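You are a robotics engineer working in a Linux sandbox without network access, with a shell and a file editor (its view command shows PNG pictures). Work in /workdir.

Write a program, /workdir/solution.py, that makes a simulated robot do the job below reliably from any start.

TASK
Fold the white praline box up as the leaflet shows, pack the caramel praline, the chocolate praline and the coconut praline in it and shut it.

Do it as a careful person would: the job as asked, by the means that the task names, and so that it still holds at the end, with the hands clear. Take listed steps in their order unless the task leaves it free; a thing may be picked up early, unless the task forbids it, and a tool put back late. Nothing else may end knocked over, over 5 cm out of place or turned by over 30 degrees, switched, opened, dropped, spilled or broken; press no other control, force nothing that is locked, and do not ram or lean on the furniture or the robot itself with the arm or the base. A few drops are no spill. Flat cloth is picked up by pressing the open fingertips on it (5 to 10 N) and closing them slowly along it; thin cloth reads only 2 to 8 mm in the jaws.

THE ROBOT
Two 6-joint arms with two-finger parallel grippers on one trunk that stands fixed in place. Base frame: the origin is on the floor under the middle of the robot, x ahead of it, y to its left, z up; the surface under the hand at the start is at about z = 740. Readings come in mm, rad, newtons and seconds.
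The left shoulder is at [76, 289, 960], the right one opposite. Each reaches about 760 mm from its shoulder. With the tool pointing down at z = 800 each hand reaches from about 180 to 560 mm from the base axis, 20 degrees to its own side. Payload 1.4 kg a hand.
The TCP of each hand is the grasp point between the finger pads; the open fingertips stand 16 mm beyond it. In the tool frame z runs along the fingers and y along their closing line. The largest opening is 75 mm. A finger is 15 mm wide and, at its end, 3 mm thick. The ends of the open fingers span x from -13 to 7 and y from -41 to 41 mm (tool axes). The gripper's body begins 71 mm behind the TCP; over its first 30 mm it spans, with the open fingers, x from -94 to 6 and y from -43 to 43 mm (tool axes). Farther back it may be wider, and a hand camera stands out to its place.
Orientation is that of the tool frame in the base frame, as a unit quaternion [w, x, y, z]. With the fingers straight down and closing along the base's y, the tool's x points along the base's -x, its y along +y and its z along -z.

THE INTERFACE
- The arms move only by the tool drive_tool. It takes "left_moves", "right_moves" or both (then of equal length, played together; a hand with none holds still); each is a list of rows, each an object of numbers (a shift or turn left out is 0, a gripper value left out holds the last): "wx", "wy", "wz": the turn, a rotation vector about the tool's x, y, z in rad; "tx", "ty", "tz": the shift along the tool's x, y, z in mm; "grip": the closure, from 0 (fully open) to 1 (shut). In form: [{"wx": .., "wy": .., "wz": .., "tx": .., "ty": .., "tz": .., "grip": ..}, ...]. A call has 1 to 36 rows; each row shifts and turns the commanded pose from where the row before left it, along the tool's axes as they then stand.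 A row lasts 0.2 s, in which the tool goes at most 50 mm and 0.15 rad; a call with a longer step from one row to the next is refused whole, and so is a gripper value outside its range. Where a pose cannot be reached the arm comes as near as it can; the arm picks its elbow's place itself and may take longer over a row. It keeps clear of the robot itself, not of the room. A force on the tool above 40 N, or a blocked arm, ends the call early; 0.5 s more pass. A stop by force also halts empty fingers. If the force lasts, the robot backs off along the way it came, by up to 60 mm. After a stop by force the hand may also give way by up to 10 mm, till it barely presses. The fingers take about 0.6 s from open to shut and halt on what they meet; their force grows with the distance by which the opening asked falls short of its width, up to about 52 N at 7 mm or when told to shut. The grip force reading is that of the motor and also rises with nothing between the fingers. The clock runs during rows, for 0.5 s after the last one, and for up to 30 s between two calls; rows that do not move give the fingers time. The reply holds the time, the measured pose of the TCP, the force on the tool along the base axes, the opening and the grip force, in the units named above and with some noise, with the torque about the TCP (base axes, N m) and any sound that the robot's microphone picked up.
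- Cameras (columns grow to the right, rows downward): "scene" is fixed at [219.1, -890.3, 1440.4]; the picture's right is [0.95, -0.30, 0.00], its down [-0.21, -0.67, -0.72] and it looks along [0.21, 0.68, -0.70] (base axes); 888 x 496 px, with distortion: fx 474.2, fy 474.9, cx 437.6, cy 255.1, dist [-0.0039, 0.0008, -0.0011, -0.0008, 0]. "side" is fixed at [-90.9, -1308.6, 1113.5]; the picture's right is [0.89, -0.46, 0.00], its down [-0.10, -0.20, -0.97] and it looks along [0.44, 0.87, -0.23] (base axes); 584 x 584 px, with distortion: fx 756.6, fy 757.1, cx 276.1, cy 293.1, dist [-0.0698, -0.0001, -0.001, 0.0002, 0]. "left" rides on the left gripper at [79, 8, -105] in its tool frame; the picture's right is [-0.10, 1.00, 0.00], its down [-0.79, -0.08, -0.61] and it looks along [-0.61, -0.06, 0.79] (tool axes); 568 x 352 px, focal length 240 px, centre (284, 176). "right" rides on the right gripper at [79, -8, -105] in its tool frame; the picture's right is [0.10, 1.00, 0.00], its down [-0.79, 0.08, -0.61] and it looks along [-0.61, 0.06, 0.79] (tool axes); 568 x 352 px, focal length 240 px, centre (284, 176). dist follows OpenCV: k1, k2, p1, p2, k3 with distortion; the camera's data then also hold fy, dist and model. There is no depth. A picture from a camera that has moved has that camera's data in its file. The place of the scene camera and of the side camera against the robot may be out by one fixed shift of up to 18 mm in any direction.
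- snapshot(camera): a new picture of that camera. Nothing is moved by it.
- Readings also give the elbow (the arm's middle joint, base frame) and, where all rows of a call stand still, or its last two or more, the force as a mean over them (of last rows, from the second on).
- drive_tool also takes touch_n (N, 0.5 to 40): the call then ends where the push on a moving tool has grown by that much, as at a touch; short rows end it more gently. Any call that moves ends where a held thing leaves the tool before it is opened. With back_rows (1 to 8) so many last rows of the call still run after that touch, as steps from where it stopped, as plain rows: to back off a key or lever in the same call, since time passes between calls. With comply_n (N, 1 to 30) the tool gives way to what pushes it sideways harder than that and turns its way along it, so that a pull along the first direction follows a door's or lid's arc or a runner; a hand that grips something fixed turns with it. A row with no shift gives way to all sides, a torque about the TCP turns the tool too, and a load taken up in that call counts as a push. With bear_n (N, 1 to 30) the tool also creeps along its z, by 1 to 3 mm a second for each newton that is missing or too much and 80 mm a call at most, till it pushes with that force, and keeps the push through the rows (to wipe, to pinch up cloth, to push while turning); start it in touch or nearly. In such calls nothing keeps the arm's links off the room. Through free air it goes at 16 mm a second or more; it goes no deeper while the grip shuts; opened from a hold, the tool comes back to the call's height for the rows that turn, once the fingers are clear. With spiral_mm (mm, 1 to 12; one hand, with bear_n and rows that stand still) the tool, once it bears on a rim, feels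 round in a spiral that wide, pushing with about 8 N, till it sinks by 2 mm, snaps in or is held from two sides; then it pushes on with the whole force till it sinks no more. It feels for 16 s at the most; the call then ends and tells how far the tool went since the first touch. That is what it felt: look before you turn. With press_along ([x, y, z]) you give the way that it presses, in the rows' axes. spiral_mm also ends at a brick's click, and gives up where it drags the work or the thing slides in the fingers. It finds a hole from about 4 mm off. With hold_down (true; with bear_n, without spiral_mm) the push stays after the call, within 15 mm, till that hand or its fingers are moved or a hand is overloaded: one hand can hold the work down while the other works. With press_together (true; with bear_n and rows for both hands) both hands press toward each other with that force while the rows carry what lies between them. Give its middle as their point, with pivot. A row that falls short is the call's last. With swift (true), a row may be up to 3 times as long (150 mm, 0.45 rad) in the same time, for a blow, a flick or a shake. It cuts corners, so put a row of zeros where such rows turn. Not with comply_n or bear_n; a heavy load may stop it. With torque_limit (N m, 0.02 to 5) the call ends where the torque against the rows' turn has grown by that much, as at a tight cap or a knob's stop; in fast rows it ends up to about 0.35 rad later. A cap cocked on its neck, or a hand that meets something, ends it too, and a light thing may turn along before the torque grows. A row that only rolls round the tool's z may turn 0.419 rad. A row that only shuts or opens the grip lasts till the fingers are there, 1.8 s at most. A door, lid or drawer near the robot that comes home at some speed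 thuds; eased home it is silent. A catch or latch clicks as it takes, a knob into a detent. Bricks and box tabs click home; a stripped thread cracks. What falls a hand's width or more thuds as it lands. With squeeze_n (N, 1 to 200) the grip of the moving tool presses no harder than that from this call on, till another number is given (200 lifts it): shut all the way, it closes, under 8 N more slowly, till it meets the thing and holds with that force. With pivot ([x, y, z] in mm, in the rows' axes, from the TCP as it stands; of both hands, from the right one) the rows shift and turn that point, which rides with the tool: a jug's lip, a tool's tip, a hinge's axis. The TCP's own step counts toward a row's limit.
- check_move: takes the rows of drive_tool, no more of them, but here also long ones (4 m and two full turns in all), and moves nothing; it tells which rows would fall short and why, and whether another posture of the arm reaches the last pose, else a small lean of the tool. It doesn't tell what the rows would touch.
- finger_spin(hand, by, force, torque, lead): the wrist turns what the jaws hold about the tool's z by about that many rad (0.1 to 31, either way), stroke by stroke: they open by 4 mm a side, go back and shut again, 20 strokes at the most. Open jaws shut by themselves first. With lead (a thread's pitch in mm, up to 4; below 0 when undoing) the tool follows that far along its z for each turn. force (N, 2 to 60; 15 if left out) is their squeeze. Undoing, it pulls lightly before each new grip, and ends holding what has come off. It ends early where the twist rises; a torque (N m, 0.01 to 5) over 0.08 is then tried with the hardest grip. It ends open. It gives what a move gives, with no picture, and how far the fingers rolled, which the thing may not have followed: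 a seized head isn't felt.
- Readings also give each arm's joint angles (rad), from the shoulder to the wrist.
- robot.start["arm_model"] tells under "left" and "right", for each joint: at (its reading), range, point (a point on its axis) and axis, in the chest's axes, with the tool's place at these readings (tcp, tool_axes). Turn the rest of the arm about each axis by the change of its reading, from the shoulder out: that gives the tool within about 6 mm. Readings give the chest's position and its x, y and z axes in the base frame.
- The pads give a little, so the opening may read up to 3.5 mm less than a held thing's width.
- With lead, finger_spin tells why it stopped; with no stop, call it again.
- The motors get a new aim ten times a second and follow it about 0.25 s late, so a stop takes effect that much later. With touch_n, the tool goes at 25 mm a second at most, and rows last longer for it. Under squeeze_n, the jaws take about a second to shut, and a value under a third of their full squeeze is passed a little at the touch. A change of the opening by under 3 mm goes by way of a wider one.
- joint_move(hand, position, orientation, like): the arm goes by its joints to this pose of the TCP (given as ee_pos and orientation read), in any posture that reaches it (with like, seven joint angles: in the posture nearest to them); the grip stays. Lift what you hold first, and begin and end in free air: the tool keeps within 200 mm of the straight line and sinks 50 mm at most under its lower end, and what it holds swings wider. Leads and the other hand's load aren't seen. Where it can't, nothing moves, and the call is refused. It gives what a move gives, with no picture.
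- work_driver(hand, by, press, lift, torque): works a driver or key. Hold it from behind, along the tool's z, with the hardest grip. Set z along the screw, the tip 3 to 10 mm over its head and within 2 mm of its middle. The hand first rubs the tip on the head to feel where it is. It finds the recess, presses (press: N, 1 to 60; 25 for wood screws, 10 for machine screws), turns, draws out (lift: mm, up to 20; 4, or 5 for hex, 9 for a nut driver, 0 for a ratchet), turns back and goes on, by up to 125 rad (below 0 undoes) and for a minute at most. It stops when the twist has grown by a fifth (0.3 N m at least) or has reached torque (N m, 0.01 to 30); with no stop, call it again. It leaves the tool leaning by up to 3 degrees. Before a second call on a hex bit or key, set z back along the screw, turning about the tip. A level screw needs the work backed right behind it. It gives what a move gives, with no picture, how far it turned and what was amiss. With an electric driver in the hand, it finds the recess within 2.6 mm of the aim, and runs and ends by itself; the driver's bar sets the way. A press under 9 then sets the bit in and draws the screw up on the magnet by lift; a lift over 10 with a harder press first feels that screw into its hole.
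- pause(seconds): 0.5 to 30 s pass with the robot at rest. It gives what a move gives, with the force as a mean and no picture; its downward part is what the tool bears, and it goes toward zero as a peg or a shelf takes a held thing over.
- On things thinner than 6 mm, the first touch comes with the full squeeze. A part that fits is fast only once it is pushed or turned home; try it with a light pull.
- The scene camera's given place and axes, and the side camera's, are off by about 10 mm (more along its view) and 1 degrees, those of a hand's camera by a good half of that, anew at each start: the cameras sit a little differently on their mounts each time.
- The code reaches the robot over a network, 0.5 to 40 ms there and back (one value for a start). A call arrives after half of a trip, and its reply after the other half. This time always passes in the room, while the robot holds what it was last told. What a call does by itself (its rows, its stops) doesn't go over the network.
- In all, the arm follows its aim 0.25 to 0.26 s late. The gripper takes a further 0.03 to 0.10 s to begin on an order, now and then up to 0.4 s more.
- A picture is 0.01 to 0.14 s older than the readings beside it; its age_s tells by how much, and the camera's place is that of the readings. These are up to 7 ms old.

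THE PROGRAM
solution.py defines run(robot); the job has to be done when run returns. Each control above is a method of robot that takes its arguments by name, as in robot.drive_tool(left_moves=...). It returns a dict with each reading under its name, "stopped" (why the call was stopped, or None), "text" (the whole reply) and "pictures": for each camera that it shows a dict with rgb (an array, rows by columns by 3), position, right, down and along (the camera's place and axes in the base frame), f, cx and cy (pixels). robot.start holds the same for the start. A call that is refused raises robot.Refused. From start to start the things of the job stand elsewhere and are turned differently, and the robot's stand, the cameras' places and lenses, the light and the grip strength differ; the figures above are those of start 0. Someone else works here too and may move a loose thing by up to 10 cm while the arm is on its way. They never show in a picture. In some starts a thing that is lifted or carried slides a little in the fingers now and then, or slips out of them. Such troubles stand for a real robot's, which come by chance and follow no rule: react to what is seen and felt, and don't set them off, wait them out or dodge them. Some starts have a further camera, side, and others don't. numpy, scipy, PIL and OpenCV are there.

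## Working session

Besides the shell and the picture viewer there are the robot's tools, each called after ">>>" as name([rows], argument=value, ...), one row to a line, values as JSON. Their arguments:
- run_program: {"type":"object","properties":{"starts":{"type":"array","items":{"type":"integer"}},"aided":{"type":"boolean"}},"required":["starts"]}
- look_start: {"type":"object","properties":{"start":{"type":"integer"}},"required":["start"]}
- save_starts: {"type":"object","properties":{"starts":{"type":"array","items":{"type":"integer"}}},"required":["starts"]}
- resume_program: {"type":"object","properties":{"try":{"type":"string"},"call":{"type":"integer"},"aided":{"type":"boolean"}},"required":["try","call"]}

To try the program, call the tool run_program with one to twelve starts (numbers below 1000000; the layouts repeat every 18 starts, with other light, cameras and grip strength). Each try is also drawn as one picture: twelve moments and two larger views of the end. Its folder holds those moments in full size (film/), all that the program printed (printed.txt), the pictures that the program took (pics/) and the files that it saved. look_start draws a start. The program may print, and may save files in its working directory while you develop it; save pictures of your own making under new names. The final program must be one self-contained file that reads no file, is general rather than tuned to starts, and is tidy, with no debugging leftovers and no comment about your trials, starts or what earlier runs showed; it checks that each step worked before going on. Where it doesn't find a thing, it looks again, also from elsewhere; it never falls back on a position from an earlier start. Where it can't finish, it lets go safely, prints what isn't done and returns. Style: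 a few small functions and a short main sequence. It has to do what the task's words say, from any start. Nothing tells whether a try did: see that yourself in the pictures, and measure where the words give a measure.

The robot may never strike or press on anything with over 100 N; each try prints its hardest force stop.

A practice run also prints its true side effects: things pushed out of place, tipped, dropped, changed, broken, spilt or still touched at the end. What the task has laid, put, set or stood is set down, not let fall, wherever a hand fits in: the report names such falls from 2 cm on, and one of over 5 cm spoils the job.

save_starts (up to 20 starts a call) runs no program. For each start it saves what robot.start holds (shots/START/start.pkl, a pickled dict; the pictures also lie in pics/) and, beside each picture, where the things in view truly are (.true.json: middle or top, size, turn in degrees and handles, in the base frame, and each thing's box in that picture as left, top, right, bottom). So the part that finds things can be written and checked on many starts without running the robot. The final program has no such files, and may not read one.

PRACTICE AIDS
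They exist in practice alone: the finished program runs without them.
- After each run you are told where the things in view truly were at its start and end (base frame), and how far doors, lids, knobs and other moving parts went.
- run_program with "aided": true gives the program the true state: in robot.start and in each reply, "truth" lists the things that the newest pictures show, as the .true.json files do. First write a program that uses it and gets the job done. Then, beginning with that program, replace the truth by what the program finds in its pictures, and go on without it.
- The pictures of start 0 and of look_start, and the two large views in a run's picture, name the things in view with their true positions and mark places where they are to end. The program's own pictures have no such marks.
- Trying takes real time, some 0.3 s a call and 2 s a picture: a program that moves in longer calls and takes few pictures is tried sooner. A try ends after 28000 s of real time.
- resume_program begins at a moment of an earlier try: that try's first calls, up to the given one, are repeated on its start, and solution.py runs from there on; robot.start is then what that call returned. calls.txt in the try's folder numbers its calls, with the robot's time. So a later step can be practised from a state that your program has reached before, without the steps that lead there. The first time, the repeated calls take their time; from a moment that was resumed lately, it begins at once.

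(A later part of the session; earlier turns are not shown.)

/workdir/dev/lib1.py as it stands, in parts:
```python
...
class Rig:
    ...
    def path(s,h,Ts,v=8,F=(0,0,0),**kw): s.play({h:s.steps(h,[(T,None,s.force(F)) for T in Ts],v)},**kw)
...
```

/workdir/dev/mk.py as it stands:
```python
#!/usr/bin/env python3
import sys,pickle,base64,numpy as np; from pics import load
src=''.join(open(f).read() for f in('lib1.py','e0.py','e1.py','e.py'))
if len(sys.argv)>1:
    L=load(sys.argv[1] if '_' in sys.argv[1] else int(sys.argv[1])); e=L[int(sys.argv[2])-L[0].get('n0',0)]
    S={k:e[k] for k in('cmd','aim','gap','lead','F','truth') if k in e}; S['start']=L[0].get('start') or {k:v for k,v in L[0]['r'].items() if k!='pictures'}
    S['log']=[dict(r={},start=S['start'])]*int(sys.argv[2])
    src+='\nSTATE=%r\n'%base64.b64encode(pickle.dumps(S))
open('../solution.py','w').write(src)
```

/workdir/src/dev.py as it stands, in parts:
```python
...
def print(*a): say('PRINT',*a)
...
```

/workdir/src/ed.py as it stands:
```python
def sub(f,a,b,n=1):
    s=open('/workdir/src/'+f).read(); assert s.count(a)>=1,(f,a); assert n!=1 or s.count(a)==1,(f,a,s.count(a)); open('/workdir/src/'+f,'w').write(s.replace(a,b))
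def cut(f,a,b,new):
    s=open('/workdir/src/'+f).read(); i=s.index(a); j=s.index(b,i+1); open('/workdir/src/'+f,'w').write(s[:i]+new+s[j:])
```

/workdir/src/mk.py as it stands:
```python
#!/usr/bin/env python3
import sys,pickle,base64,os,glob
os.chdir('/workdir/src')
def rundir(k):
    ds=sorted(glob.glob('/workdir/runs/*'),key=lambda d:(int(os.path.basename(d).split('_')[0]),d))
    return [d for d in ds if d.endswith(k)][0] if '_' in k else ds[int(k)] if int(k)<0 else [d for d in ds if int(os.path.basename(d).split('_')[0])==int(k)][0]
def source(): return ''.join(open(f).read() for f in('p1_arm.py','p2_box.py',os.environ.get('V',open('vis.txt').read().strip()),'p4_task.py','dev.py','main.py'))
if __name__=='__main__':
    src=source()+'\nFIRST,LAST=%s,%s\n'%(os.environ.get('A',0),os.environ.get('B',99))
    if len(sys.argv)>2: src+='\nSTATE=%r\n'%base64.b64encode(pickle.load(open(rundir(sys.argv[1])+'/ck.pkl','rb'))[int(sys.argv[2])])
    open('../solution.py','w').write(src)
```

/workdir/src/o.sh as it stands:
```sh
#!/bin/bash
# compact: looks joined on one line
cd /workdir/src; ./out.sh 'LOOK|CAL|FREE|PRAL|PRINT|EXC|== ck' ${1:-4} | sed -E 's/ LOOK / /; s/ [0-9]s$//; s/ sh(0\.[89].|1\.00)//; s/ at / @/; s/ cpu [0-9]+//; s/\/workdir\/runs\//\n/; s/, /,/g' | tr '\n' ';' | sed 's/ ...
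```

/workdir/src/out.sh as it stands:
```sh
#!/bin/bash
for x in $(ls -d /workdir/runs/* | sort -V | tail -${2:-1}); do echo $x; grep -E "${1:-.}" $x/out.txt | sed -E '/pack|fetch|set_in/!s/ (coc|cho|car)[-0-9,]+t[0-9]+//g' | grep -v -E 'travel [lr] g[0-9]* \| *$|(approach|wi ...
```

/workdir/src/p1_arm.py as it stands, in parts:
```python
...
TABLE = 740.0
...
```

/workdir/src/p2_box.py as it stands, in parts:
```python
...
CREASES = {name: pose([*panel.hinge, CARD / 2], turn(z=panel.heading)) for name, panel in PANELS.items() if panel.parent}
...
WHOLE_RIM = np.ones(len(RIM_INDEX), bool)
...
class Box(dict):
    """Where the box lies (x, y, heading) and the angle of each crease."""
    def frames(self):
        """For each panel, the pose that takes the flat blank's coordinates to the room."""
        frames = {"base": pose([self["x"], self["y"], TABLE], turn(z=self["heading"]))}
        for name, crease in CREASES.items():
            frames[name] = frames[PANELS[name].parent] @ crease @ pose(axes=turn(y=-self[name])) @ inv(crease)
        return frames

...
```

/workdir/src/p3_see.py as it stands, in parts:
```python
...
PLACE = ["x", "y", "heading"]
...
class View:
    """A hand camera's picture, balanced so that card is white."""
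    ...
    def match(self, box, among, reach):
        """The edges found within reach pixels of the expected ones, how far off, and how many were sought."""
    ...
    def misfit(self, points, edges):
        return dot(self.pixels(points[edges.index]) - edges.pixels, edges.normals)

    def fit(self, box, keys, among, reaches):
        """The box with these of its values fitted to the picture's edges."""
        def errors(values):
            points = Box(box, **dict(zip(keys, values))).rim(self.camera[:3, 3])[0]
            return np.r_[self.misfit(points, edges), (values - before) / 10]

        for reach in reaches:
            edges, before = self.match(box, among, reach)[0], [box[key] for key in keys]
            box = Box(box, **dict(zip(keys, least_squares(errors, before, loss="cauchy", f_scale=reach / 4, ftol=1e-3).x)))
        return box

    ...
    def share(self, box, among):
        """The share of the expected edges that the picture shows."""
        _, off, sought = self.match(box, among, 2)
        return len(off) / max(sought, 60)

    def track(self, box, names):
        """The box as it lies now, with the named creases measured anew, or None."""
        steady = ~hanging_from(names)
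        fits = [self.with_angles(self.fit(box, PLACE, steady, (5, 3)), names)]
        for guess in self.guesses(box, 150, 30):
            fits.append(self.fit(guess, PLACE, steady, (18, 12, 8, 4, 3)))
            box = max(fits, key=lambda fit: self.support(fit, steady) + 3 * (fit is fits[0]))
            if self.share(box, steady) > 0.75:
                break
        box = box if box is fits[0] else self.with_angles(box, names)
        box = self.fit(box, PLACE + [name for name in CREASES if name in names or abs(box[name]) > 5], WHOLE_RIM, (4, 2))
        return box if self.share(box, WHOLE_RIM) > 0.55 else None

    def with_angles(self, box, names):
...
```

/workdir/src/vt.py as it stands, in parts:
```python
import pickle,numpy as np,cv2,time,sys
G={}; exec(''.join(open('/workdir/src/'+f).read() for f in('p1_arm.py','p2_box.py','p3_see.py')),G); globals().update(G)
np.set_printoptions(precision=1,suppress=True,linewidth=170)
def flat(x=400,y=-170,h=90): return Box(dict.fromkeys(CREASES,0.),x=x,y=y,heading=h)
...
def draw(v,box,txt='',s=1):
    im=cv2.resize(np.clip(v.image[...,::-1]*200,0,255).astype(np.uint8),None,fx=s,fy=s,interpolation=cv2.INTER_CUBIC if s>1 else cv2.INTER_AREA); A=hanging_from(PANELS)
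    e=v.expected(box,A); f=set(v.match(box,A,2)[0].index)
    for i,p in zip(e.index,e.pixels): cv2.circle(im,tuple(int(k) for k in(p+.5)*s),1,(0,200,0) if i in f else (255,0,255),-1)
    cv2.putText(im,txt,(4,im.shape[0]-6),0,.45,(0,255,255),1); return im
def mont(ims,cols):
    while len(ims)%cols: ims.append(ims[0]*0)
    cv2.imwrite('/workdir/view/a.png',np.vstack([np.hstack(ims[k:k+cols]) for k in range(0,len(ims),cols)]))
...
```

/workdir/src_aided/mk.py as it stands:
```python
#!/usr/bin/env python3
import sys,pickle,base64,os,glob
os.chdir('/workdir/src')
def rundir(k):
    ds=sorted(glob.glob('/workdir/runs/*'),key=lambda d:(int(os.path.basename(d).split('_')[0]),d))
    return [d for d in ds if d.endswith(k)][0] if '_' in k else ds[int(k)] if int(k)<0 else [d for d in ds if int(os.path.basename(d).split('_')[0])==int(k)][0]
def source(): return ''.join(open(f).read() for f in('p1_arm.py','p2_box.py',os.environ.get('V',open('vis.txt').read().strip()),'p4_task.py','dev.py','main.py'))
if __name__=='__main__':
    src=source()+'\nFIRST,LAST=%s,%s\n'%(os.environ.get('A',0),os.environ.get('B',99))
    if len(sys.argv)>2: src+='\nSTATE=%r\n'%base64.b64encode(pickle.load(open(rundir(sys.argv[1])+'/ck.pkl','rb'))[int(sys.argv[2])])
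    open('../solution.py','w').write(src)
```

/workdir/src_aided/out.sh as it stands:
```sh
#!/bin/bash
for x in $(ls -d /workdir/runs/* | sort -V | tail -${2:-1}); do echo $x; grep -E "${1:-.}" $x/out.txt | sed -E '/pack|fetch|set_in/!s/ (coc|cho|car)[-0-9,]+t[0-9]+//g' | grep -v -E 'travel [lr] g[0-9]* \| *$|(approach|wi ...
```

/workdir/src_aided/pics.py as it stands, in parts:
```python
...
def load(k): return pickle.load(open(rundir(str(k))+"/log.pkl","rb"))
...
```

>>> run_program(starts=[0,2,4,6], aided=true)

```text
start 0: the program ran to its end; ended at 204 s after 145 calls; force stops 0; side effects: none; picture: runs/066_start0/film.png
truly, at the start (base frame, mm): white praline box middle [493.0, -252.0, 741.0], turned 154.0 degrees; caramel praline middle [463.0, 53.0, 758.0], turned -160.0 degrees; white praline box inside top [493.0, -253.0, 743.0], turned 154.0 degrees; chocolate praline middle [436.0, 128.0, 758.0], turned -120.0 degrees; coconut praline middle [408.0, 203.0, 758.0], turned -80.0 degrees; praline board middle [436.0, 128.0, 745.0], turned 20.0 degrees; white praline box right front ear middle [440.0, -84.0, 741.0], turned to -0.0 degrees (shut 90.0, open 0.0); white praline box right side middle [384.0, -199.0, 741.0], turned to 0.0 degrees (shut 90.0, open 0.0); white praline box right back ear middle [329.0, -313.0, 741.0], turned to 0.0 degrees (shut 90.0, open 0.0); white praline box inner wall middle [573.0, -87.0, 741.0], turned to 0.0 degrees (shut 90.0, open 0.0); white praline box wall top middle [561.0, -112.0, 741.0], turned to -0.0 degrees (shut 90.0, open 0.0); white praline box front wall middle [549.0, -138.0, 741.0], turned to -0.0 degrees (shut 90.0, open 0.0); white praline box back wall middle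 [438.0, -366.0, 741.0], turned to -0.0 degrees (shut 90.0, open 0.0); white praline box right lid wing middle [283.0, -430.0, 741.0], turned to 0.0 degrees (shut 90.0, open 0.0); white praline box lid middle [385.0, -475.0, 741.0], turned to 0.0 degrees (shut 90.0, open 0.0); white praline box left side middle [603.0, -305.0, 741.0], turned to 0.0 degrees (shut 90.0, open 0.0)
truly, at the end (base frame, mm): white praline box middle [415.0, -223.0, 742.0], turned 179.0 degrees; caramel praline middle [463.0, 53.0, 758.0], turned -160.0 degrees; white praline box inside top [415.0, -225.0, 743.0], turned 179.0 degrees; chocolate praline middle [436.0, 128.0, 758.0], turned -120.0 degrees; coconut praline middle [408.0, 203.0, 758.0], turned -80.0 degrees; white praline box right side middle [302.0, -222.0, 760.0], turned to 48.8 degrees (shut 90.0, open 0.0); white praline box right back ear middle [301.0, -348.0, 760.0], turned to 0.1 degrees (shut 90.0, open 0.0); white praline box right front ear middle [303.0, -95.0, 760.0], turned to -0.0 degrees (shut 90.0, open 0.0); white praline box back wall middle [414.0, -350.0, 742.0], turned to -0.0 degrees (shut 90.0, open 0.0); white praline box front wall middle [416.0, -96.0, 742.0], turned to 0.2 degrees (shut 90.0, open 0.0); white praline box wall top middle [416.0, -68.0, 742.0], turned to -0.0 degrees (shut 90.0, open 0.0); white praline box inner wall middle [417.0, -40.0, 742.0], turned to -0.0 degrees (shut 90.0, open 0.0); white praline box right lid wing middle [301.0, -474.0, 742.0], turned to 0.0 degrees (shut 90.0, open 0.0); white praline box left side middle [537.0, -224.0, 742.0], turned to 0.9 degrees (shut 90.0, open 0.0); white praline box lid middle [413.0, -471.0, 741.0], turned to 0.0 degrees (shut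 90.0, open 0.0); white praline box left back ear middle [535.0, -351.0, 742.0], turned to 0.4 degrees (shut 90.0, open 0.0)
truly, parts that move: white praline box right front ear turns from 90 (shut) to 0 (open) degrees: -0 at the start, -0 to -0 on the way, -0 at the end; white praline box right side turns from 90 (shut) to 0 (open) degrees: 0 at the start, 0 to 87.2 on the way, 48.8 at the end; white praline box right back ear turns from 90 (shut) to 0 (open) degrees: 0 at the start, 0 to 0.1 on the way, 0.1 at the end; white praline box inner wall turns from 90 (shut) to 0 (open) degrees: 0 at the start, 0 to 0 on the way, -0 at the end; white praline box wall top turns from 90 (shut) to 0 (open) degrees: -0 at the start, -0 to -0 on the way, -0 at the end; white praline box front wall turns from 90 (shut) to 0 (open) degrees: -0 at the start, -0 to 0.3 on the way, 0.2 at the end; white praline box back wall turns from 90 (shut) to 0 (open) degrees: -0 at the start, -0.6 to 0.3 on the way, -0 at the end; white praline box right lid wing turns from 90 (shut) to 0 (open) degrees: 0 at the start, 0 to 0 on the way, 0 at the end

start 2: the program ran to its end; ended at 186 s after 135 calls; force stops 0; side effects: none; picture: runs/066_start2/film.png
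truly, at the start (base frame, mm): white praline box middle [312.0, -199.0, 741.0], turned 152.0 degrees; caramel praline middle [481.0, 121.0, 758.0], turned -88.0 degrees; white praline box inside top [312.0, -200.0, 743.0], turned 152.0 degrees; chocolate praline middle [401.0, 118.0, 758.0], turned -48.0 degrees; coconut praline middle [321.0, 115.0, 758.0], turned -8.0 degrees; praline board middle [401.0, 118.0, 745.0], turned 92.0 degrees; white praline box right front ear middle [265.0, -29.0, 741.0], turned to -0.0 degrees (shut 90.0, open 0.0); white praline box inner wall middle [398.0, -37.0, 741.0], turned to 0.0 degrees (shut 90.0, open 0.0); white praline box wall top middle [385.0, -62.0, 741.0], turned to -0.0 degrees (shut 90.0, open 0.0); white praline box front wall middle [372.0, -87.0, 741.0], turned to -0.0 degrees (shut 90.0, open 0.0); white praline box right side middle [205.0, -141.0, 741.0], turned to 0.0 degrees (shut 90.0, open 0.0); white praline box left side middle [420.0, -256.0, 741.0], turned to 0.0 degrees (shut 90.0, open 0.0); white praline box back wall middle [253.0, -310.0, 741.0], turned to -0.0 degrees (shut 90.0, open 0.0); white praline box left front ear middle [480.0, -143.0, 741.0], turned to -0.0 degrees (shut 90.0, open 0.0); white praline box left back ear middle [360.0, -367.0, 741.0], turned to 0.0 degrees (shut 90.0, open 0.0); red napkin middle [551.0, 310.0, 753.0], its own corners [[619.0, 294.0, 741.0], [626.0, 374.0, 751.0], [450.0, 289.0, 741.0], [558.0, 210.0, 742.0]], 35% lying open
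truly, at the end (base frame, mm): white praline box middle [354.0, -212.0, 742.0], turned -178.0 degrees; caramel praline middle [481.0, 121.0, 758.0], turned -88.0 degrees; white praline box inside top [354.0, -213.0, 743.0], turned -178.0 degrees; chocolate praline middle [401.0, 118.0, 758.0], turned -48.0 degrees; coconut praline middle [321.0, 115.0, 758.0], turned -8.0 degrees; white praline box left side middle [467.0, -208.0, 760.0], turned to 48.8 degrees (shut 90.0, open 0.0); praline box leaflet middle [637.0, -177.0, 873.0], turned -88.0 degrees; white praline box left back ear middle [471.0, -334.0, 760.0], turned to 0.0 degrees (shut 90.0, open 0.0); white praline box left front ear middle [462.0, -80.0, 760.0], turned to -0.0 degrees (shut 90.0, open 0.0); white praline box back wall middle [358.0, -338.0, 742.0], turned to -0.1 degrees (shut 90.0, open 0.0); white praline box front wall middle [349.0, -85.0, 742.0], turned to 0.1 degrees (shut 90.0, open 0.0); white praline box wall top middle [348.0, -57.0, 742.0], turned to -0.0 degrees (shut 90.0, open 0.0); white praline box inner wall middle [348.0, -29.0, 742.0], turned to -0.0 degrees (shut 90.0, open 0.0); white praline box left lid wing middle [475.0, -459.0, 742.0], turned to 0.2 degrees (shut 90.0, open 0.0); white praline box right side middle [232.0, -216.0, 742.0], turned to 0.9 degrees (shut 90.0, open 0.0); white praline box lid middle [363.0, -460.0, 741.0], turned to 0.1 degrees (shut 90.0, open 0.0)
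truly, parts that move: white praline box right front ear turns from 90 (shut) to 0 (open) degrees: -0 at the start, -0 to 0.2 on the way, 0.2 at the end; white praline box inner wall turns from 90 (shut) to 0 (open) degrees: 0 at the start, 0 to 0 on the way, -0 at the end; white praline box wall top turns from 90 (shut) to 0 (open) degrees: -0 at the start, -0 to -0 on the way, -0 at the end; white praline box front wall turns from 90 (shut) to 0 (open) degrees: -0 at the start, -0 to 0.4 on the way, 0.1 at the end; white praline box right side turns from 90 (shut) to 0 (open) degrees: 0 at the start, 0 to 0.9 on the way, 0.9 at the end; white praline box left side turns from 90 (shut) to 0 (open) degrees: 0 at the start, 0 to 88.1 on the way, 48.8 at the end; white praline box back wall turns from 90 (shut) to 0 (open) degrees: -0 at the start, -0.6 to 0.1 on the way, -0.1 at the end; white praline box left front ear turns from 90 (shut) to 0 (open) degrees: -0 at the start, -0 to -0 on the way, -0 at the end

start 4: the program ran to its end; ended at 316 s after 229 calls; force stops 0; side effects: none; picture: runs/066_start4/film.png
truly, at the start (base frame, mm): white praline box middle [483.0, -75.0, 741.0], turned 168.0 degrees; caramel praline middle [741.0, 232.0, 758.0], turned -86.0 degrees; white praline box inside top [483.0, -76.0, 743.0], turned 168.0 degrees; chocolate praline middle [662.0, 227.0, 758.0], turned -46.0 degrees; coconut praline middle [582.0, 222.0, 758.0], turned -6.0 degrees; white praline box right side middle [364.0, -49.0, 741.0], turned to 0.0 degrees (shut 90.0, open 0.0); white praline box right back ear middle [338.0, -172.0, 741.0], turned to 0.0 degrees (shut 90.0, open 0.0); white praline box right front ear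 middle [391.0, 76.0, 741.0], turned to -0.0 degrees (shut 90.0, open 0.0); white praline box inner wall middle [522.0, 104.0, 741.0], turned to 0.0 degrees (shut 90.0, open 0.0); white praline box wall top middle [516.0, 77.0, 741.0], turned to -0.0 degrees (shut 90.0, open 0.0); white praline box back wall middle [456.0, -198.0, 741.0], turned to -0.0 degrees (shut 90.0, open 0.0); white praline box front wall middle [510.0, 49.0, 741.0], turned to -0.0 degrees (shut 90.0, open 0.0); white praline box right lid wing middle [321.0, -297.0, 741.0], turned to 0.0 degrees (shut 90.0, open 0.0); white praline box lid middle [431.0, -317.0, 741.0], turned to -0.0 degrees (shut 90.0, open 0.0); praline board middle [662.0, 227.0, 745.0], turned 94.0 degrees; white praline box left side middle [602.0, -100.0, 741.0], turned to 0.0 degrees (shut 90.0, open 0.0)
truly, at the end (base frame, mm): white praline box middle [356.0, -194.0, 741.0], turned 180.0 degrees; caramel praline middle [741.0, 232.0, 758.0], turned -86.0 degrees; white praline box inside top [356.0, -195.0, 743.0], turned 180.0 degrees; chocolate praline middle [662.0, 227.0, 758.0], turned -46.0 degrees; coconut praline middle [582.0, 222.0, 758.0], turned -6.0 degrees; white praline box left side middle [456.0, -194.0, 766.0], turned to 81.7 degrees (shut 90.0, open 0.0); white praline box left back ear middle [456.0, -320.0, 766.0], turned to -1.1 degrees (shut 90.0, open 0.0); white praline box left front ear middle [457.0, -66.0, 766.0], turned to -1.1 degrees (shut 90.0, open 0.0); white praline box back wall middle [356.0, -320.0, 741.0], turned to 0.0 degrees (shut 90.0, open 0.0); white praline box front wall middle [356.0, -67.0, 742.0], turned to 0.2 degrees (shut 90.0, open 0.0); white praline box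 left lid wing middle [467.0, -445.0, 742.0], turned to 0.5 degrees (shut 90.0, open 0.0); white praline box right side middle [243.0, -193.0, 760.0], turned to 48.0 degrees (shut 90.0, open 0.0); white praline box wall top middle [356.0, -38.0, 742.0], turned to -0.0 degrees (shut 90.0, open 0.0); white praline box right back ear middle [242.0, -320.0, 760.0], turned to 0.0 degrees (shut 90.0, open 0.0); white praline box lid middle [355.0, -442.0, 741.0], turned to -0.0 degrees (shut 90.0, open 0.0); white praline box inner wall middle [356.0, -10.0, 742.0], turned to -0.0 degrees (shut 90.0, open 0.0)
truly, parts that move: white praline box right side turns from 90 (shut) to 0 (open) degrees: 0 at the start, 0 to 87.9 on the way, 48 at the end; white praline box right back ear turns from 90 (shut) to 0 (open) degrees: 0 at the start, 0 to 0.1 on the way, 0 at the end; white praline box right front ear turns from 90 (shut) to 0 (open) degrees: -0 at the start, -0 to -0 on the way, -0 at the end; white praline box inner wall turns from 90 (shut) to 0 (open) degrees: 0 at the start, 0 to 0 on the way, -0 at the end; white praline box wall top turns from 90 (shut) to 0 (open) degrees: -0 at the start, -0 to -0 on the way, -0 at the end; white praline box back wall turns from 90 (shut) to 0 (open) degrees: -0 at the start, -0.7 to 0.5 on the way, 0 at the end; white praline box front wall turns from 90 (shut) to 0 (open) degrees: -0 at the start, -0 to 0.5 on the way, 0.2 at the end; white praline box right lid wing turns from 90 (shut) to 0 (open) degrees: 0 at the start, 0 to 0.1 on the way, 0.1 at the end

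start 6: the program ran to its end; ended at 183 s after 135 calls; force stops 0; side effects: none; picture: runs/066_start6/film.png
truly, at the start (base frame, mm): white praline box middle [424.0, -199.0, 741.0], turned 153.0 degrees; caramel praline middle [424.0, 173.0, 758.0], turned -51.0 degrees; white praline box inside top [423.0, -200.0, 743.0], turned 153.0 degrees; chocolate praline middle [362.0, 123.0, 758.0], turned -11.0 degrees; coconut praline middle [300.0, 72.0, 758.0], turned 29.0 degrees; praline board middle [362.0, 123.0, 745.0], turned 129.0 degrees; white praline box right side middle [316.0, -143.0, 741.0], turned to 0.0 degrees (shut 90.0, open 0.0); white praline box right back ear middle [258.0, -255.0, 741.0], turned to 0.0 degrees (shut 90.0, open 0.0); white praline box right front ear middle [375.0, -30.0, 741.0], turned to -0.0 degrees (shut 90.0, open 0.0); white praline box back wall middle [365.0, -311.0, 741.0], turned to -0.0 degrees (shut 90.0, open 0.0); white praline box front wall middle [482.0, -86.0, 741.0], turned to -0.0 degrees (shut 90.0, open 0.0); white praline box wall top middle [495.0, -61.0, 741.0], turned to -0.0 degrees (shut 90.0, open 0.0); white praline box right lid wing middle [209.0, -371.0, 741.0], turned to 0.0 degrees (shut 90.0, open 0.0); white praline box inner wall middle [508.0, -36.0, 741.0], turned to 0.0 degrees (shut 90.0, open 0.0); white praline box left side middle [532.0, -255.0, 741.0], turned to 0.0 degrees (shut 90.0, open 0.0); white praline box lid middle [310.0, -419.0, 741.0], turned to -0.0 degrees (shut 90.0, open 0.0)
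truly, at the end (base frame, mm): white praline box middle [409.0, -206.0, 741.0], turned 180.0 degrees; caramel praline middle [424.0, 173.0, 758.0], turned -51.0 degrees; white praline box inside top [409.0, -208.0, 743.0], turned 180.0 degrees; chocolate praline middle [362.0, 123.0, 758.0], turned -11.0 degrees; coconut praline middle [300.0, 72.0, 758.0], turned 29.0 degrees; white praline box right side middle [296.0, -206.0, 761.0], turned to 49.4 degrees (shut 90.0, open 0.0); white praline box right back ear middle [296.0, -332.0, 760.0], turned to 0.0 degrees (shut 90.0, open 0.0); white praline box right front ear middle [296.0, -79.0, 761.0], turned to 0.0 degrees (shut 90.0, open 0.0); white praline box back wall middle [409.0, -333.0, 741.0], turned to -0.0 degrees (shut 90.0, open 0.0); white praline box front wall middle [409.0, -80.0, 742.0], turned to 0.2 degrees (shut 90.0, open 0.0); white praline box wall top middle [409.0, -51.0, 742.0], turned to -0.0 degrees (shut 90.0, open 0.0); white praline box inner wall middle [409.0, -23.0, 742.0], turned to -0.0 degrees (shut 90.0, open 0.0); white praline box left side middle [531.0, -207.0, 742.0], turned to 0.6 degrees (shut 90.0, open 0.0); white praline box right lid wing middle [297.0, -458.0, 742.0], turned to 0.1 degrees (shut 90.0, open 0.0); white praline box lid middle [408.0, -455.0, 741.0], turned to -0.0 degrees (shut 90.0, open 0.0); white praline box left back ear middle [530.0, -333.0, 742.0], turned to 0.9 degrees (shut 90.0, open 0.0)
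truly, parts that move: white praline box right side turns from 90 (shut) to 0 (open) degrees: 0 at the start, 0 to 87.7 on the way, 49.4 at the end; white praline box right back ear turns from 90 (shut) to 0 (open) degrees: 0 at the start, 0 to 0.1 on the way, 0 at the end; white praline box right front ear turns from 90 (shut) to 0 (open) degrees: -0 at the start, -0 to -0 on the way, 0 at the end; white praline box back wall turns from 90 (shut) to 0 (open) degrees: -0 at the start, -0.7 to 1.1 on the way, -0 at the end; white praline box front wall turns from 90 (shut) to 0 (open) degrees: -0 at the start, -0 to 0.4 on the way, 0.2 at the end; white praline box wall top turns from 90 (shut) to 0 (open) degrees: -0 at the start, -0 to -0 on the way, -0 at the end; white praline box right lid wing turns from 90 (shut) to 0 (open) degrees: 0 at the start, 0 to 0.1 on the way, 0.1 at the end; white praline box inner wall turns from 90 (shut) to 0 (open) degrees: 0 at the start, 0 to 0 on the way, -0 at the end
```

```bash
cd /workdir/src; ./o.sh | sed -E 's/CAL right[^;]*;//g'
```

```text
;066_start0;== ck 31 stage 0 done t=25;34 NS-1(0) @0,3,0;44 NS-1(2) @0,4,0;54 NS14(16) @1,4,0;64 NS24(25) @1,3,0;74 NS37(36) @-3,3,0;FREE 395,-200,70 edge 276.0 -> 395,-225;77 NS36(36) @-1,4,0;89 NS45(46) @0,2,0;101 NS46(47) @1,3,0;113 NS46(48) @1,1,0;125 NS46(48) @2,2,0;137 NS47(48) @0,1,0;EXC <run_path>.Failed: the box does not slide ['run:1285','main:1292','fold_sides:913','shift_box:871'];== ck 145 end t=204
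066_start2;== ck 31 stage 0 done t=25;34 FS5(0) @6,3,0;44 FS9(5) @7,2,0;54 FS22(21) @6,3,0;64 FS34(33) @5,3,0;FREE 395,-200,70 edge 150.0 -> 380,-205;67 FS34(33) @6,4,0;79 FS43(44) @6,6,-1;91 FS45(46) @4,6,0;103 FS46(48) @4,6,0;115 FS47(48) @4,4,0;127 FS47(48) @6,6,0;EXC <run_path>.Failed: the box does not slide ['run:1285','main:1292','fold_sides:913','shift_box:871'];== ck 135 end t=186
066_start4;== ck 31 stage 0 done t=24;34 NS-2(0) @4,-6,-1;44 NS16(14) @1,-5,-1;54 NS25(24) @1,-5,-2;FREE 395,-200,70 edge 324.0 -> 395,-200;57 NS23(24) @3,-4,-1;69 NS46(46) @-1,-5,-1;81 NS46(47) @2,-5,-1;93 NS47(48) @1,-2,-1;105 NS49(49) @0,-2,0;CAL left True [-0.8,0.8,-2.8,0.1,-0.9,0.7,1.2,-0.2,-1.1,-0.2,1.2,3.5,5.6,3.4,-2.0,0.7,-0.8,-0.0] [0.95,0.97,0.86,0.98,0.91,1.0,0.91];== ck 128 calibrated t=160;131 FS1(1) @1,-4,-1;141 FS18(19) @1,-2,-1;151 FS30(30) @1,-3,0;164 FS71(72) @0,-3,-1;PRINT Trying again: the right arm: stopped in row 19 (right hand): the arm was blocked (hand on something outside); the commanded pose is now the measured one;175 FS76(77) @0,-3,-1;187 FS81(82) @1,-1,-1;199 FS180(82) @1,0,-1;== ck 199 far side t=292;FREE 434,-200,10 edge 324.0 -> 434,-200;202 FS170(82) @3,-1,-1;PRINT Trying again: the right hand cannot reach [ 394. -197.  815.];207 FS168(82) @2,-1,-1;PRINT Trying again: the right hand cannot reach [ 394. -197.  815.];212 FS169(82) @3,-2,-1;PRINT Trying again: the right hand cannot reach [ 395. -198.  815.];217 FS171(82) @3,-2,-1;PRINT Trying again: the right hand cannot reach [ 394. -198.  815.];222 FS169(82) @3,-2,-1;PRINT Trying again: the right hand cannot reach [ 395. -198.  815.];227 FS167(82) @3,-2,-1;PRINT Trying again: the right hand cannot reach [ 395. -198.  815.];EXC <run_path>.Failed: the box does not slide ['run:1285','main:1292','fold_sides:920','shift_box:871'];==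 ck 229 end t=316
066_start6;== ck 31 stage 0 done t=24;34 NS-16(0) @2,-4,-1;44 NS3(3) @4,-6,0;54 NS23(19) @1,-8,-1;64 NS34(33) @1,-7,-1;FREE 395,-200,70 edge 240.0 -> 395,-215;67 NS35(33) @0,-5,-1;79 NS44(44) @3,-8,-1;91 NS45(46) @4,-7,0;103 NS47(48) @4,-6,-1;115 NS47(49) @5,-6,-1;127 NS48(49) @3,-6,-1;EXC <run_path>.Failed: the box does not slide ['run:1285','main:1292','fold_sides:913','shift_box:871'];== ck 135 end t=183;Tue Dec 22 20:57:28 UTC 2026;
```

```bash
cd /workdir/src; cat > seg.sh <<'E'
#!/bin/bash
# seg.sh run from to
awk -v a=$2 -v b=$3 '$1+0>=a && $1+0<=b' /workdir/runs/*$1/out.txt | sed -E '/transfer/!s/ (coc|cho|car)[-0-9,]+t[0-9]+//g; s/^([0-9]+) [a-z_]+\//\1 /' | grep -v -E 'travel [lr] g[0-9]* \| *$|^[0-9]+ (pause|snaps) [0-9.]* \| *$'
E
chmod +x seg.sh; ./seg.sh 066_start2 34 44;  ./seg.sh 066_start2 67 91; ./seg.sh 066_start4 164 199; ./seg.sh 066_start0 34 44;./seg.sh 066_start6 34 44
```

```text
34 LOOK FS5(0) at 6,3,0 sh0.93 0s
36 approach r e -2,1,-3 F 1,-4,1 g69 | 
37 prise r e -1,-2,-1 F 0,7,21 g52 | 313,-200
38 shut r e -2,-4,-1 F 0,2,21 g46/16 | 
39 prise r e 2,7,-15 F 1,2,11 g0/46 | 319,-204 FS4
40 prise r e 1,0,-2 F -2,6,0 g64 | 314,-201 FS5
42 travel r e 0,0,-2 F 1,0,-3 g74 | 
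44 LOOK FS9(5) at 7,2,0 sh0.91 0s
67 LOOK FS34(33) at 6,4,0 sh0.97 0s
69 approach r e -4,1,0 F 1,3,2 g40 | 
70 take_flap r e 2,1,-1 F -1,-1,2 g40 | 
71 take_flap r e 3,2,-10 F -1,-7,2 g4 | 314,-201 FS69
72 shut r e 3,2,-10 F -1,-6,2 g4/7 | 
73 shift_box r e 1,5,2 F -3,9,2 g4/7 | 368,-208 h90 t1 NS1 FS84
74 shift_box r e 0,0,2 F -3,13,1 g62 | 351,-210 h92 t0 FS44
75 withdraw r e -3,-3,-1 F 1,2,-3 g62 | 
77 travel r e -1,1,-2 F 2,-2,1 g74 | 
79 LOOK FS43(44) at 6,6,-1 sh0.93 1s
81 approach r e -3,-1,-3 F 0,3,1 g36 | 
82 take_flap r e 2,1,0 F 0,-4,2 g36 | 
83 take_flap r e 1,1,-10 F 2,-13,1 g2 | 353,-210 h91 FS77
84 shut r e 1,2,-10 F 2,-7,2 g2/45 | 
85 shift_box r e 0,6,0 F -1,8,1 g2/45 | 367,-210 h90 FS88
86 shift_box r e -2,-2,1 F -3,11,2 g61 | 353,-211 h92 FS46
87 withdraw r e -4,1,-2 F -2,8,-2 g61 | 
89 travel r e -1,-2,1 F 2,2,-3 g74 | 
91 LOOK FS45(46) at 4,6,0 sh0.94 0s
164 LOOK FS71(72) at 0,-3,-1 sh0.97 0s
166 approach r e 0,0,-1 F 0,0,4 g75 | 
167 press_ove r e -1,2,-1 F 1,0,2 g75 | 
168 press_ove r e -1,5,-2 F -2,-2,18 g75 | 
169 press_ove r e 1,-28,16 F 0,-1,0 g19 | 389,-194 h89 FS104 FF-1 FB-1 stopped in row 19 (right hand): the arm was blocked (hand on something outside); the commanded pose is now the measured one
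170 let_go r e -1,3,-2 F 0,0,0 g33 | 387,-194 FS98
171 withdraw r e -1,13,-15 F -1,0,-5 g33 | 373,-194 h88 FS77
173 travel r e 3,1,1 F -1,4,0 g75 | 
175 LOOK FS76(77) at 0,-3,-1 sh0.96 1s
177 approach r e 2,2,-1 F -3,6,2 g75 | 
178 press_ove r e -1,1,0 F 0,-1,2 g75 | 
179 press_ove r e 0,1,-2 F 1,1,15 g75 | 
180 press_ove r e 1,-9,2 F -1,-4,14 g19 | 368,-194 h89 FS137 FF-3 FB-3
181 pause 6 | FS138 FF-5 FB-5
182 press_ove r e -1,-2,1 F -1,5,1 g70 | 366,-194 FS82 FF-1 FB-1
183 press_ove r e 2,-1,-1 F -2,8,0 g70 | 
185 travel r e 0,0,0 F -2,7,-2 g75 | 
187 LOOK FS81(82) at 1,-1,-1 sh0.90 0s
189 approach r e 1,0,1 F 0,0,3 g75 | 
190 press_ove r e -1,1,0 F 0,0,2 g75 | 
191 press_ove r e 0,3,-3 F 0,1,17 g75 | 
192 press_ove r e 0,-10,2 F -1,-5,12 g13 | 358,-196 h90 FS136 FF-2 FB-2
193 pause 6 | FF-3 FB-3
194 press_ove r e -1,-1,0 F -3,6,1 g70 | 356,-196 FS82 FF-1 FB-1
195 press_ove r e -1,3,-3 F -1,2,-1 g70 | 
197 travel r e 0,0,-1 F -1,6,-1 g75 | 
199 LOOK FS180(82) at 1,0,-1 sh0.94 1s
34 LOOK NS-1(0) at 0,3,0 sh0.89 0s
36 approach r e 2,3,-2 F -1,1,3 g70 | 
37 prise r e 0,7,0 F -2,-4,21 g53 | 489,-251
38 shut r e 1,8,0 F -1,-2,22 g47/13 | 
39 prise r e -6,18,-6 F -1,6,2 g34/0 | 487,-250 NS2 stopped in row 10 (right hand): the held thing left the tool; the commanded pose is now the measured one
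40 prise r e 3,-6,-4 F 0,-8,-1 g64 | 492,-252
42 travel r e 1,-2,4 F 0,1,-2 g74 | 
44 LOOK NS-1(2) at 0,4,0 sh0.87 0s
34 LOOK NS-16(0) at 2,-4,-1 sh0.87 0s
36 approach r e 2,4,-1 F -1,1,2 g70 | 
37 prise r e 0,5,1 F 1,-5,18 g53 | 420,-198
38 shut r e 1,7,1 F 1,-2,21 g47/11 | 
39 prise r e 2,1,-11 F -2,-1,12 g10/0 | 409,-191 NS3
40 prise r e -1,1,-1 F 2,-5,-2 g64 | 414,-196 h62
42 travel r e -2,1,0 F 2,-3,-1 g75 | 
44 LOOK NS3(3) at 4,-6,0 sh0.91 0s
```

```bash
cd /workdir/src; cat > t1.py <<'E'
import pickle,glob,numpy as np,sys
np.set_printoptions(precision=2,suppress=True)
n=0
for d in ['/workdir/runs/066_start4']+sorted(glob.glob('/workdir/runs/0[45]*_start13'))[::-1]:
    try: L=pickle.load(open(d+'/log.pkl','rb'))
    except: continue
    k=0
    for e in L:
        if isinstance(e,dict) and e.get('name')=='pause' and ('press_ov' in e['tag'] or 'bend_fl' in e['tag']):
            r=e['r']; t=e['true']; print(d[-11:],e['n'],e['tag'][:5],np.round(r['right_force']),np.array(r['right_moment']),round(r['right_opening']),r['right_gripper_force'],{k[0]+k[-4]:round(t[k]) for k in('far side','near side','far wing','near wing') if t.get(k,0)>100}); k=1
    n+=k
    if n>4: break
E
python3 t1.py; ls /workdir /workdir/dev
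```

```text
/066_start4 158 bend_ [ 0. -2. 12.] [ 0.22 -0.04  0.15] 2 59.1 {'fs': 127}
/066_start4 181 press [ 5. -1. 13.] [-0.02 -0.07  0.1 ] 20 4.3 {'fs': 138}
/066_start4 193 press [ 5. -1. 11.] [-0.05 -0.07  0.07] 13 4.3 {'fs': 136}
059_start13 263 bend_ [-4.  2.  9.] [ 0.14 -0.14 -0.02] 2 58.4 {'nw': 126}
059_start13 272 press [-5. -1. 16.] [-0.05 -0.17 -0.1 ] 20 0.7 {'nw': 154}
059_start13 281 press [-1. -2. 17.] [-0.01 -0.03 -0.04] 13 0.9 {'nw': 160}
059_start13 306 bend_ [ 4. -2. 11.] [0.19 0.02 0.04] 3 14.4 {}
058_start13 228 press [ 2. -0. 13.] [-0.01  0.08 -0.16] 23 2.8 {'fw': 139}
058_start13 237 press [ 2.  0. 14.] [-0.05  0.02 -0.08] 16 0.0 {'fw': 160}
055_start13 276 press [ 2.  1. 15.] [-0.05  0.05 -0.15] 22 0.0 {'fw': 156}
055_start13 286 press [-1. -2. 17.] [ 0.03 -0.1  -0.08] 22 0.2 {'nw': 155}
055_start13 296 press [ 1. -2. 19.] [0.01 0.02 0.09] 12 4.5 {}
054_start13 276 press [ 2.  1. 15.] [-0.06  0.05 -0.15] 21 0.8 {'fw': 144}
054_start13 285 press [ 2.  1. 15.] [-0.05  0.05 -0.11] 20 1.7 {'fw': 140}
054_start13 294 press [ 1.  0. 14.] [-0.07 -0.04 -0.13] 18 2.3 {'fw': 148}
/workdir:
dev
pics
runs
shots
solution.py
src
src_aided
start0
view

/workdir/dev:
cal.pkl
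cal1.py
cal2.py
cal3.py
cal4.py
cal5.py
calx.pkl
e.py
e0.py
e1.py
e_side.py
fake.py
last.sh
lib0.py
lib1.py
mk.py
mont.py
pics.py
reach.py
util.py
vis0.py
```

```bash
cd /workdir/src; cat >> vt.py <<'E'
from mk import rundir
_L={}
def log(k):
    if k not in _L: _L[k]=pickle.load(open(rundir(k)+'/log.pkl','rb'))
    return _L[k]
def looks(k): return [e for e in log(k) if 'prior' in e]
def view(e): return View(next(iter(e['r']['pictures'].values())),None,e['camera'])
def at(k,n): return next(e for e in log(k) if e['n']==n)
def truebox(e): return Box(e['fit'] or e['prior'],**{n:a for n,a in e['true'].items() if n in CREASES})
if __name__=='__main__':
    ims=[]
    for a in sys.argv[3:]:
        k,n,*m=a.split(':'); e=at(k,int(n)); v=view(e); s=float(sys.argv[2]); m=m[0] if m else 'f'
        b=truebox(e) if m=='t' else Box(e.get('fit') or e['prior']) if m=='f' else flat(5000)
        ims.append(draw(v,b,a,s)[:int(352*s*float(__import__('os').environ.get('H',1)))])
    mont(ims,int(sys.argv[1]))
E
H=0.7 python3 vt.py 2 1 066_start4:199:n 066_start4:199:t 066_start4:164:n 066_start6:34:f
```

```text
(no output)
```

View /workdir/view/a.png

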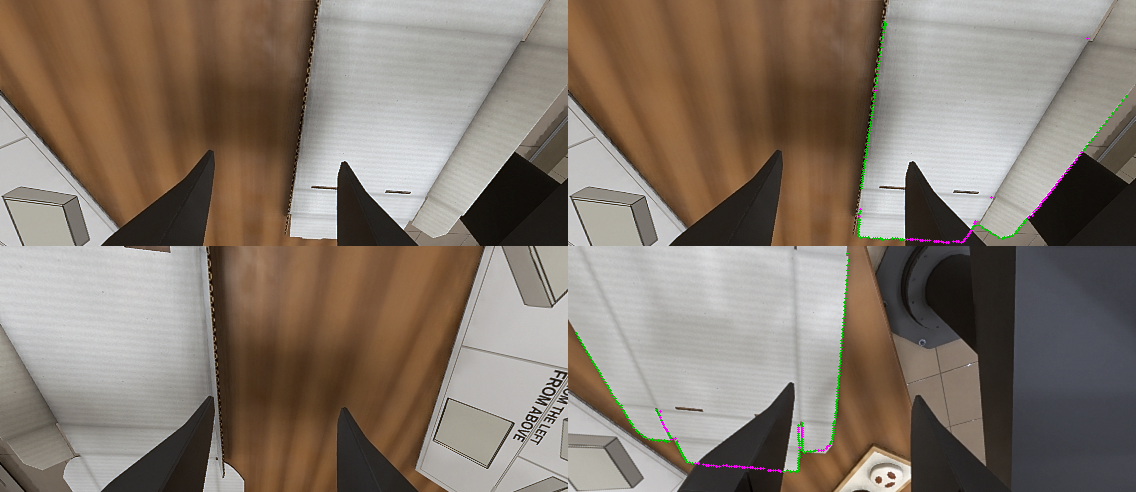

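```bash
cd /workdir/src; cat > ev.py <<'E'
# re-evaluates logged looks: ev.py runs...
from vt import *
import glob,os
SH={'near side':'NS','far side':'FS','near front ear':'NF','far front ear':'FF','near back ear':'NB','far back ear':'FB','front wall':'FW','wall top':'WT','inner wall':'IW','back wall':'BW','lid':'LID','near wing':'NW','far wing':'FG','tuck flap':'TF'}
for pat in sys.argv[1:]:
  pat,_,lo=pat.partition(':')
  for d in sorted(glob.glob('/workdir/runs/'+pat+'*')):
    k=os.path.basename(d); out=[]; P=[]; E=[]; _L=0
    for e in looks(k):
        if e['n']<int(lo or 0): continue
        v=view(e); b=v.track(Box({'lift':0},**e['prior']),e['names']); t=e['true']
        if not b: out.append(f"{e['n']}:{SH[e['names'][-1]]}None({t.get(e['names'][-1],0):.0f})"); continue
        P.append([b[q]-t[q] for q in PLACE[:3]])
        for n in e['names']:
            E.append(b[n]-t.get(n,0))
            if abs(E[-1])>float(os.environ.get('T',4)): out.append(f"{e['n']}:{SH[n]}{b[n]:.0f}({t.get(n,0):.0f})")
    print(k,'place',np.median(P,0),'sd',np.std(P,0),'max',abs(P-np.median(P,0)).max(0),'ang rms %.1f'%np.sqrt(np.mean(np.square(E))),*out)
E
python3 ev.py 065 066; python3 - <<'E'
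from ed import *
f='p3_see.py'
sub(f,'return np.r_[self.misfit(points, edges), (values - before) / 10]','return np.r_[self.misfit(points, edges), np.repeat((values - before) / leeway, 100)]')
sub(f,'''        for reach in reaches:
            edges, before =''','''        leeway = [20 if key == "lift" else 100 for key in keys]
        for reach in reaches:
            edges, before =''')
sub(f,'''        box = self.fit(box, PLACE + [name for name in CREASES if name in names or abs(box[name]) > 5], WHOLE_RIM, (4, 2))
        return box if self.share(box, WHOLE_RIM) > 0.55 else None
''','''        folded = [name for name in CREASES if name in names or abs(box[name]) > 5]
        box = self.fit(Box(box, lift=0), PLACE + ["lift"] + folded, WHOLE_RIM, (5, 3, 2))
        if self.share(box, WHOLE_RIM) > 0.55 and len(self.match(box, ~steady, 2)[1]) > 8:
            return Box(box, lift=0)
''')
sub('p2_box.py','self["y"], TABLE]','self["y"], TABLE + self.get("lift", 0)]')
E
python3 ev.py 065 066
```

```text
065_start0 place [-0.7  2.6  0.4] sd [0.7 1.6 0.2] max [1.3 2.7 0.5] ang rms 1.4
065_start2 place [ 4.1  5.8 -0.1] sd [1.  1.  0.3] max [1.9 2.2 0.6] ang rms 2.1 34:FS-4(0)
065_start4 place [ 3.2 -4.6 -1.3] sd [1.2 1.4 0.2] max [2.8 3.8 0.3] ang rms 4.6 34:NS-5(0) 44:NS-6(9)
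065_start6 place [ 2.4 -5.8 -0.6] sd [1.4 0.7 0.2] max [2.5 1.2 0.6] ang rms 3.7 34:NS-10(0) 44:NS24(17)
066_start0 place [0.3 3.  0.2] sd [1.4 1.  0.2] max [3.4 1.8 0.6] ang rms 1.4
066_start2 place [ 5.9  4.2 -0.2] sd [0.9 1.5 0.3] max [1.8 2.4 0.6] ang rms 2.2 34:FS5(0) 44:FS9(5)
066_start4 place [ 1.3 -2.4 -1. ] sd [1.1 1.5 0.3] max [2.3 3.1 0.5] ang rms 51.4 199:FS180(82) 202:FS170(82) 207:FS168(82) 212:FS169(82) 217:FS171(82) 222:FS169(82) 227:FS167(82)
066_start6 place [ 2.7 -6.1 -0.9] sd [1.6 1.1 0.3] max [2.7 2.  0.6] ang rms 5.2 34:NS-16(0) 54:NS23(19)
065_start0 place [-0.1  2.1  0.4] sd [0.6 1.7 0.2] max [1.4 3.3 0.4] ang rms 2.4 34:NS-6(0) 44:NS-6(0)
065_start2 place [ 4.7  4.3 -0.1] sd [0.6 0.8 0.2] max [1.1 1.7 0.6] ang rms 1.2
065_start4 place [ 3.1 -4.5 -1.3] sd [1.  1.2 0.2] max [2.  2.9 0.4] ang rms 1.4
065_start6 place [ 3.1 -6.1 -0.6] sd [1.1 1.  0.2] max [2.1 2.1 0.4] ang rms 1.5 34:NS-4(0)
066_start0 place [0.3 2.8 0.2] sd [1.1 0.9 0.2] max [2.6 1.6 0.6] ang rms 1.1
066_start2 place [ 6.   4.3 -0.2] sd [0.6 0.8 0.3] max [1.2 1.6 0.6] ang rms 0.5
066_start4 place [ 1.8 -3.2 -1. ] sd [1.  1.2 0.3] max [2.3 2.8 0.6] ang rms 50.4 202:FS177(82) 207:FS176(82) 212:FS175(82) 217:FS177(82) 222:FS177(82) 227:FS175(82)
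066_start6 place [ 3.5 -6.  -0.9] sd [1.1 0.9 0.3] max [1.8 1.6 0.6] ang rms 1.3
```

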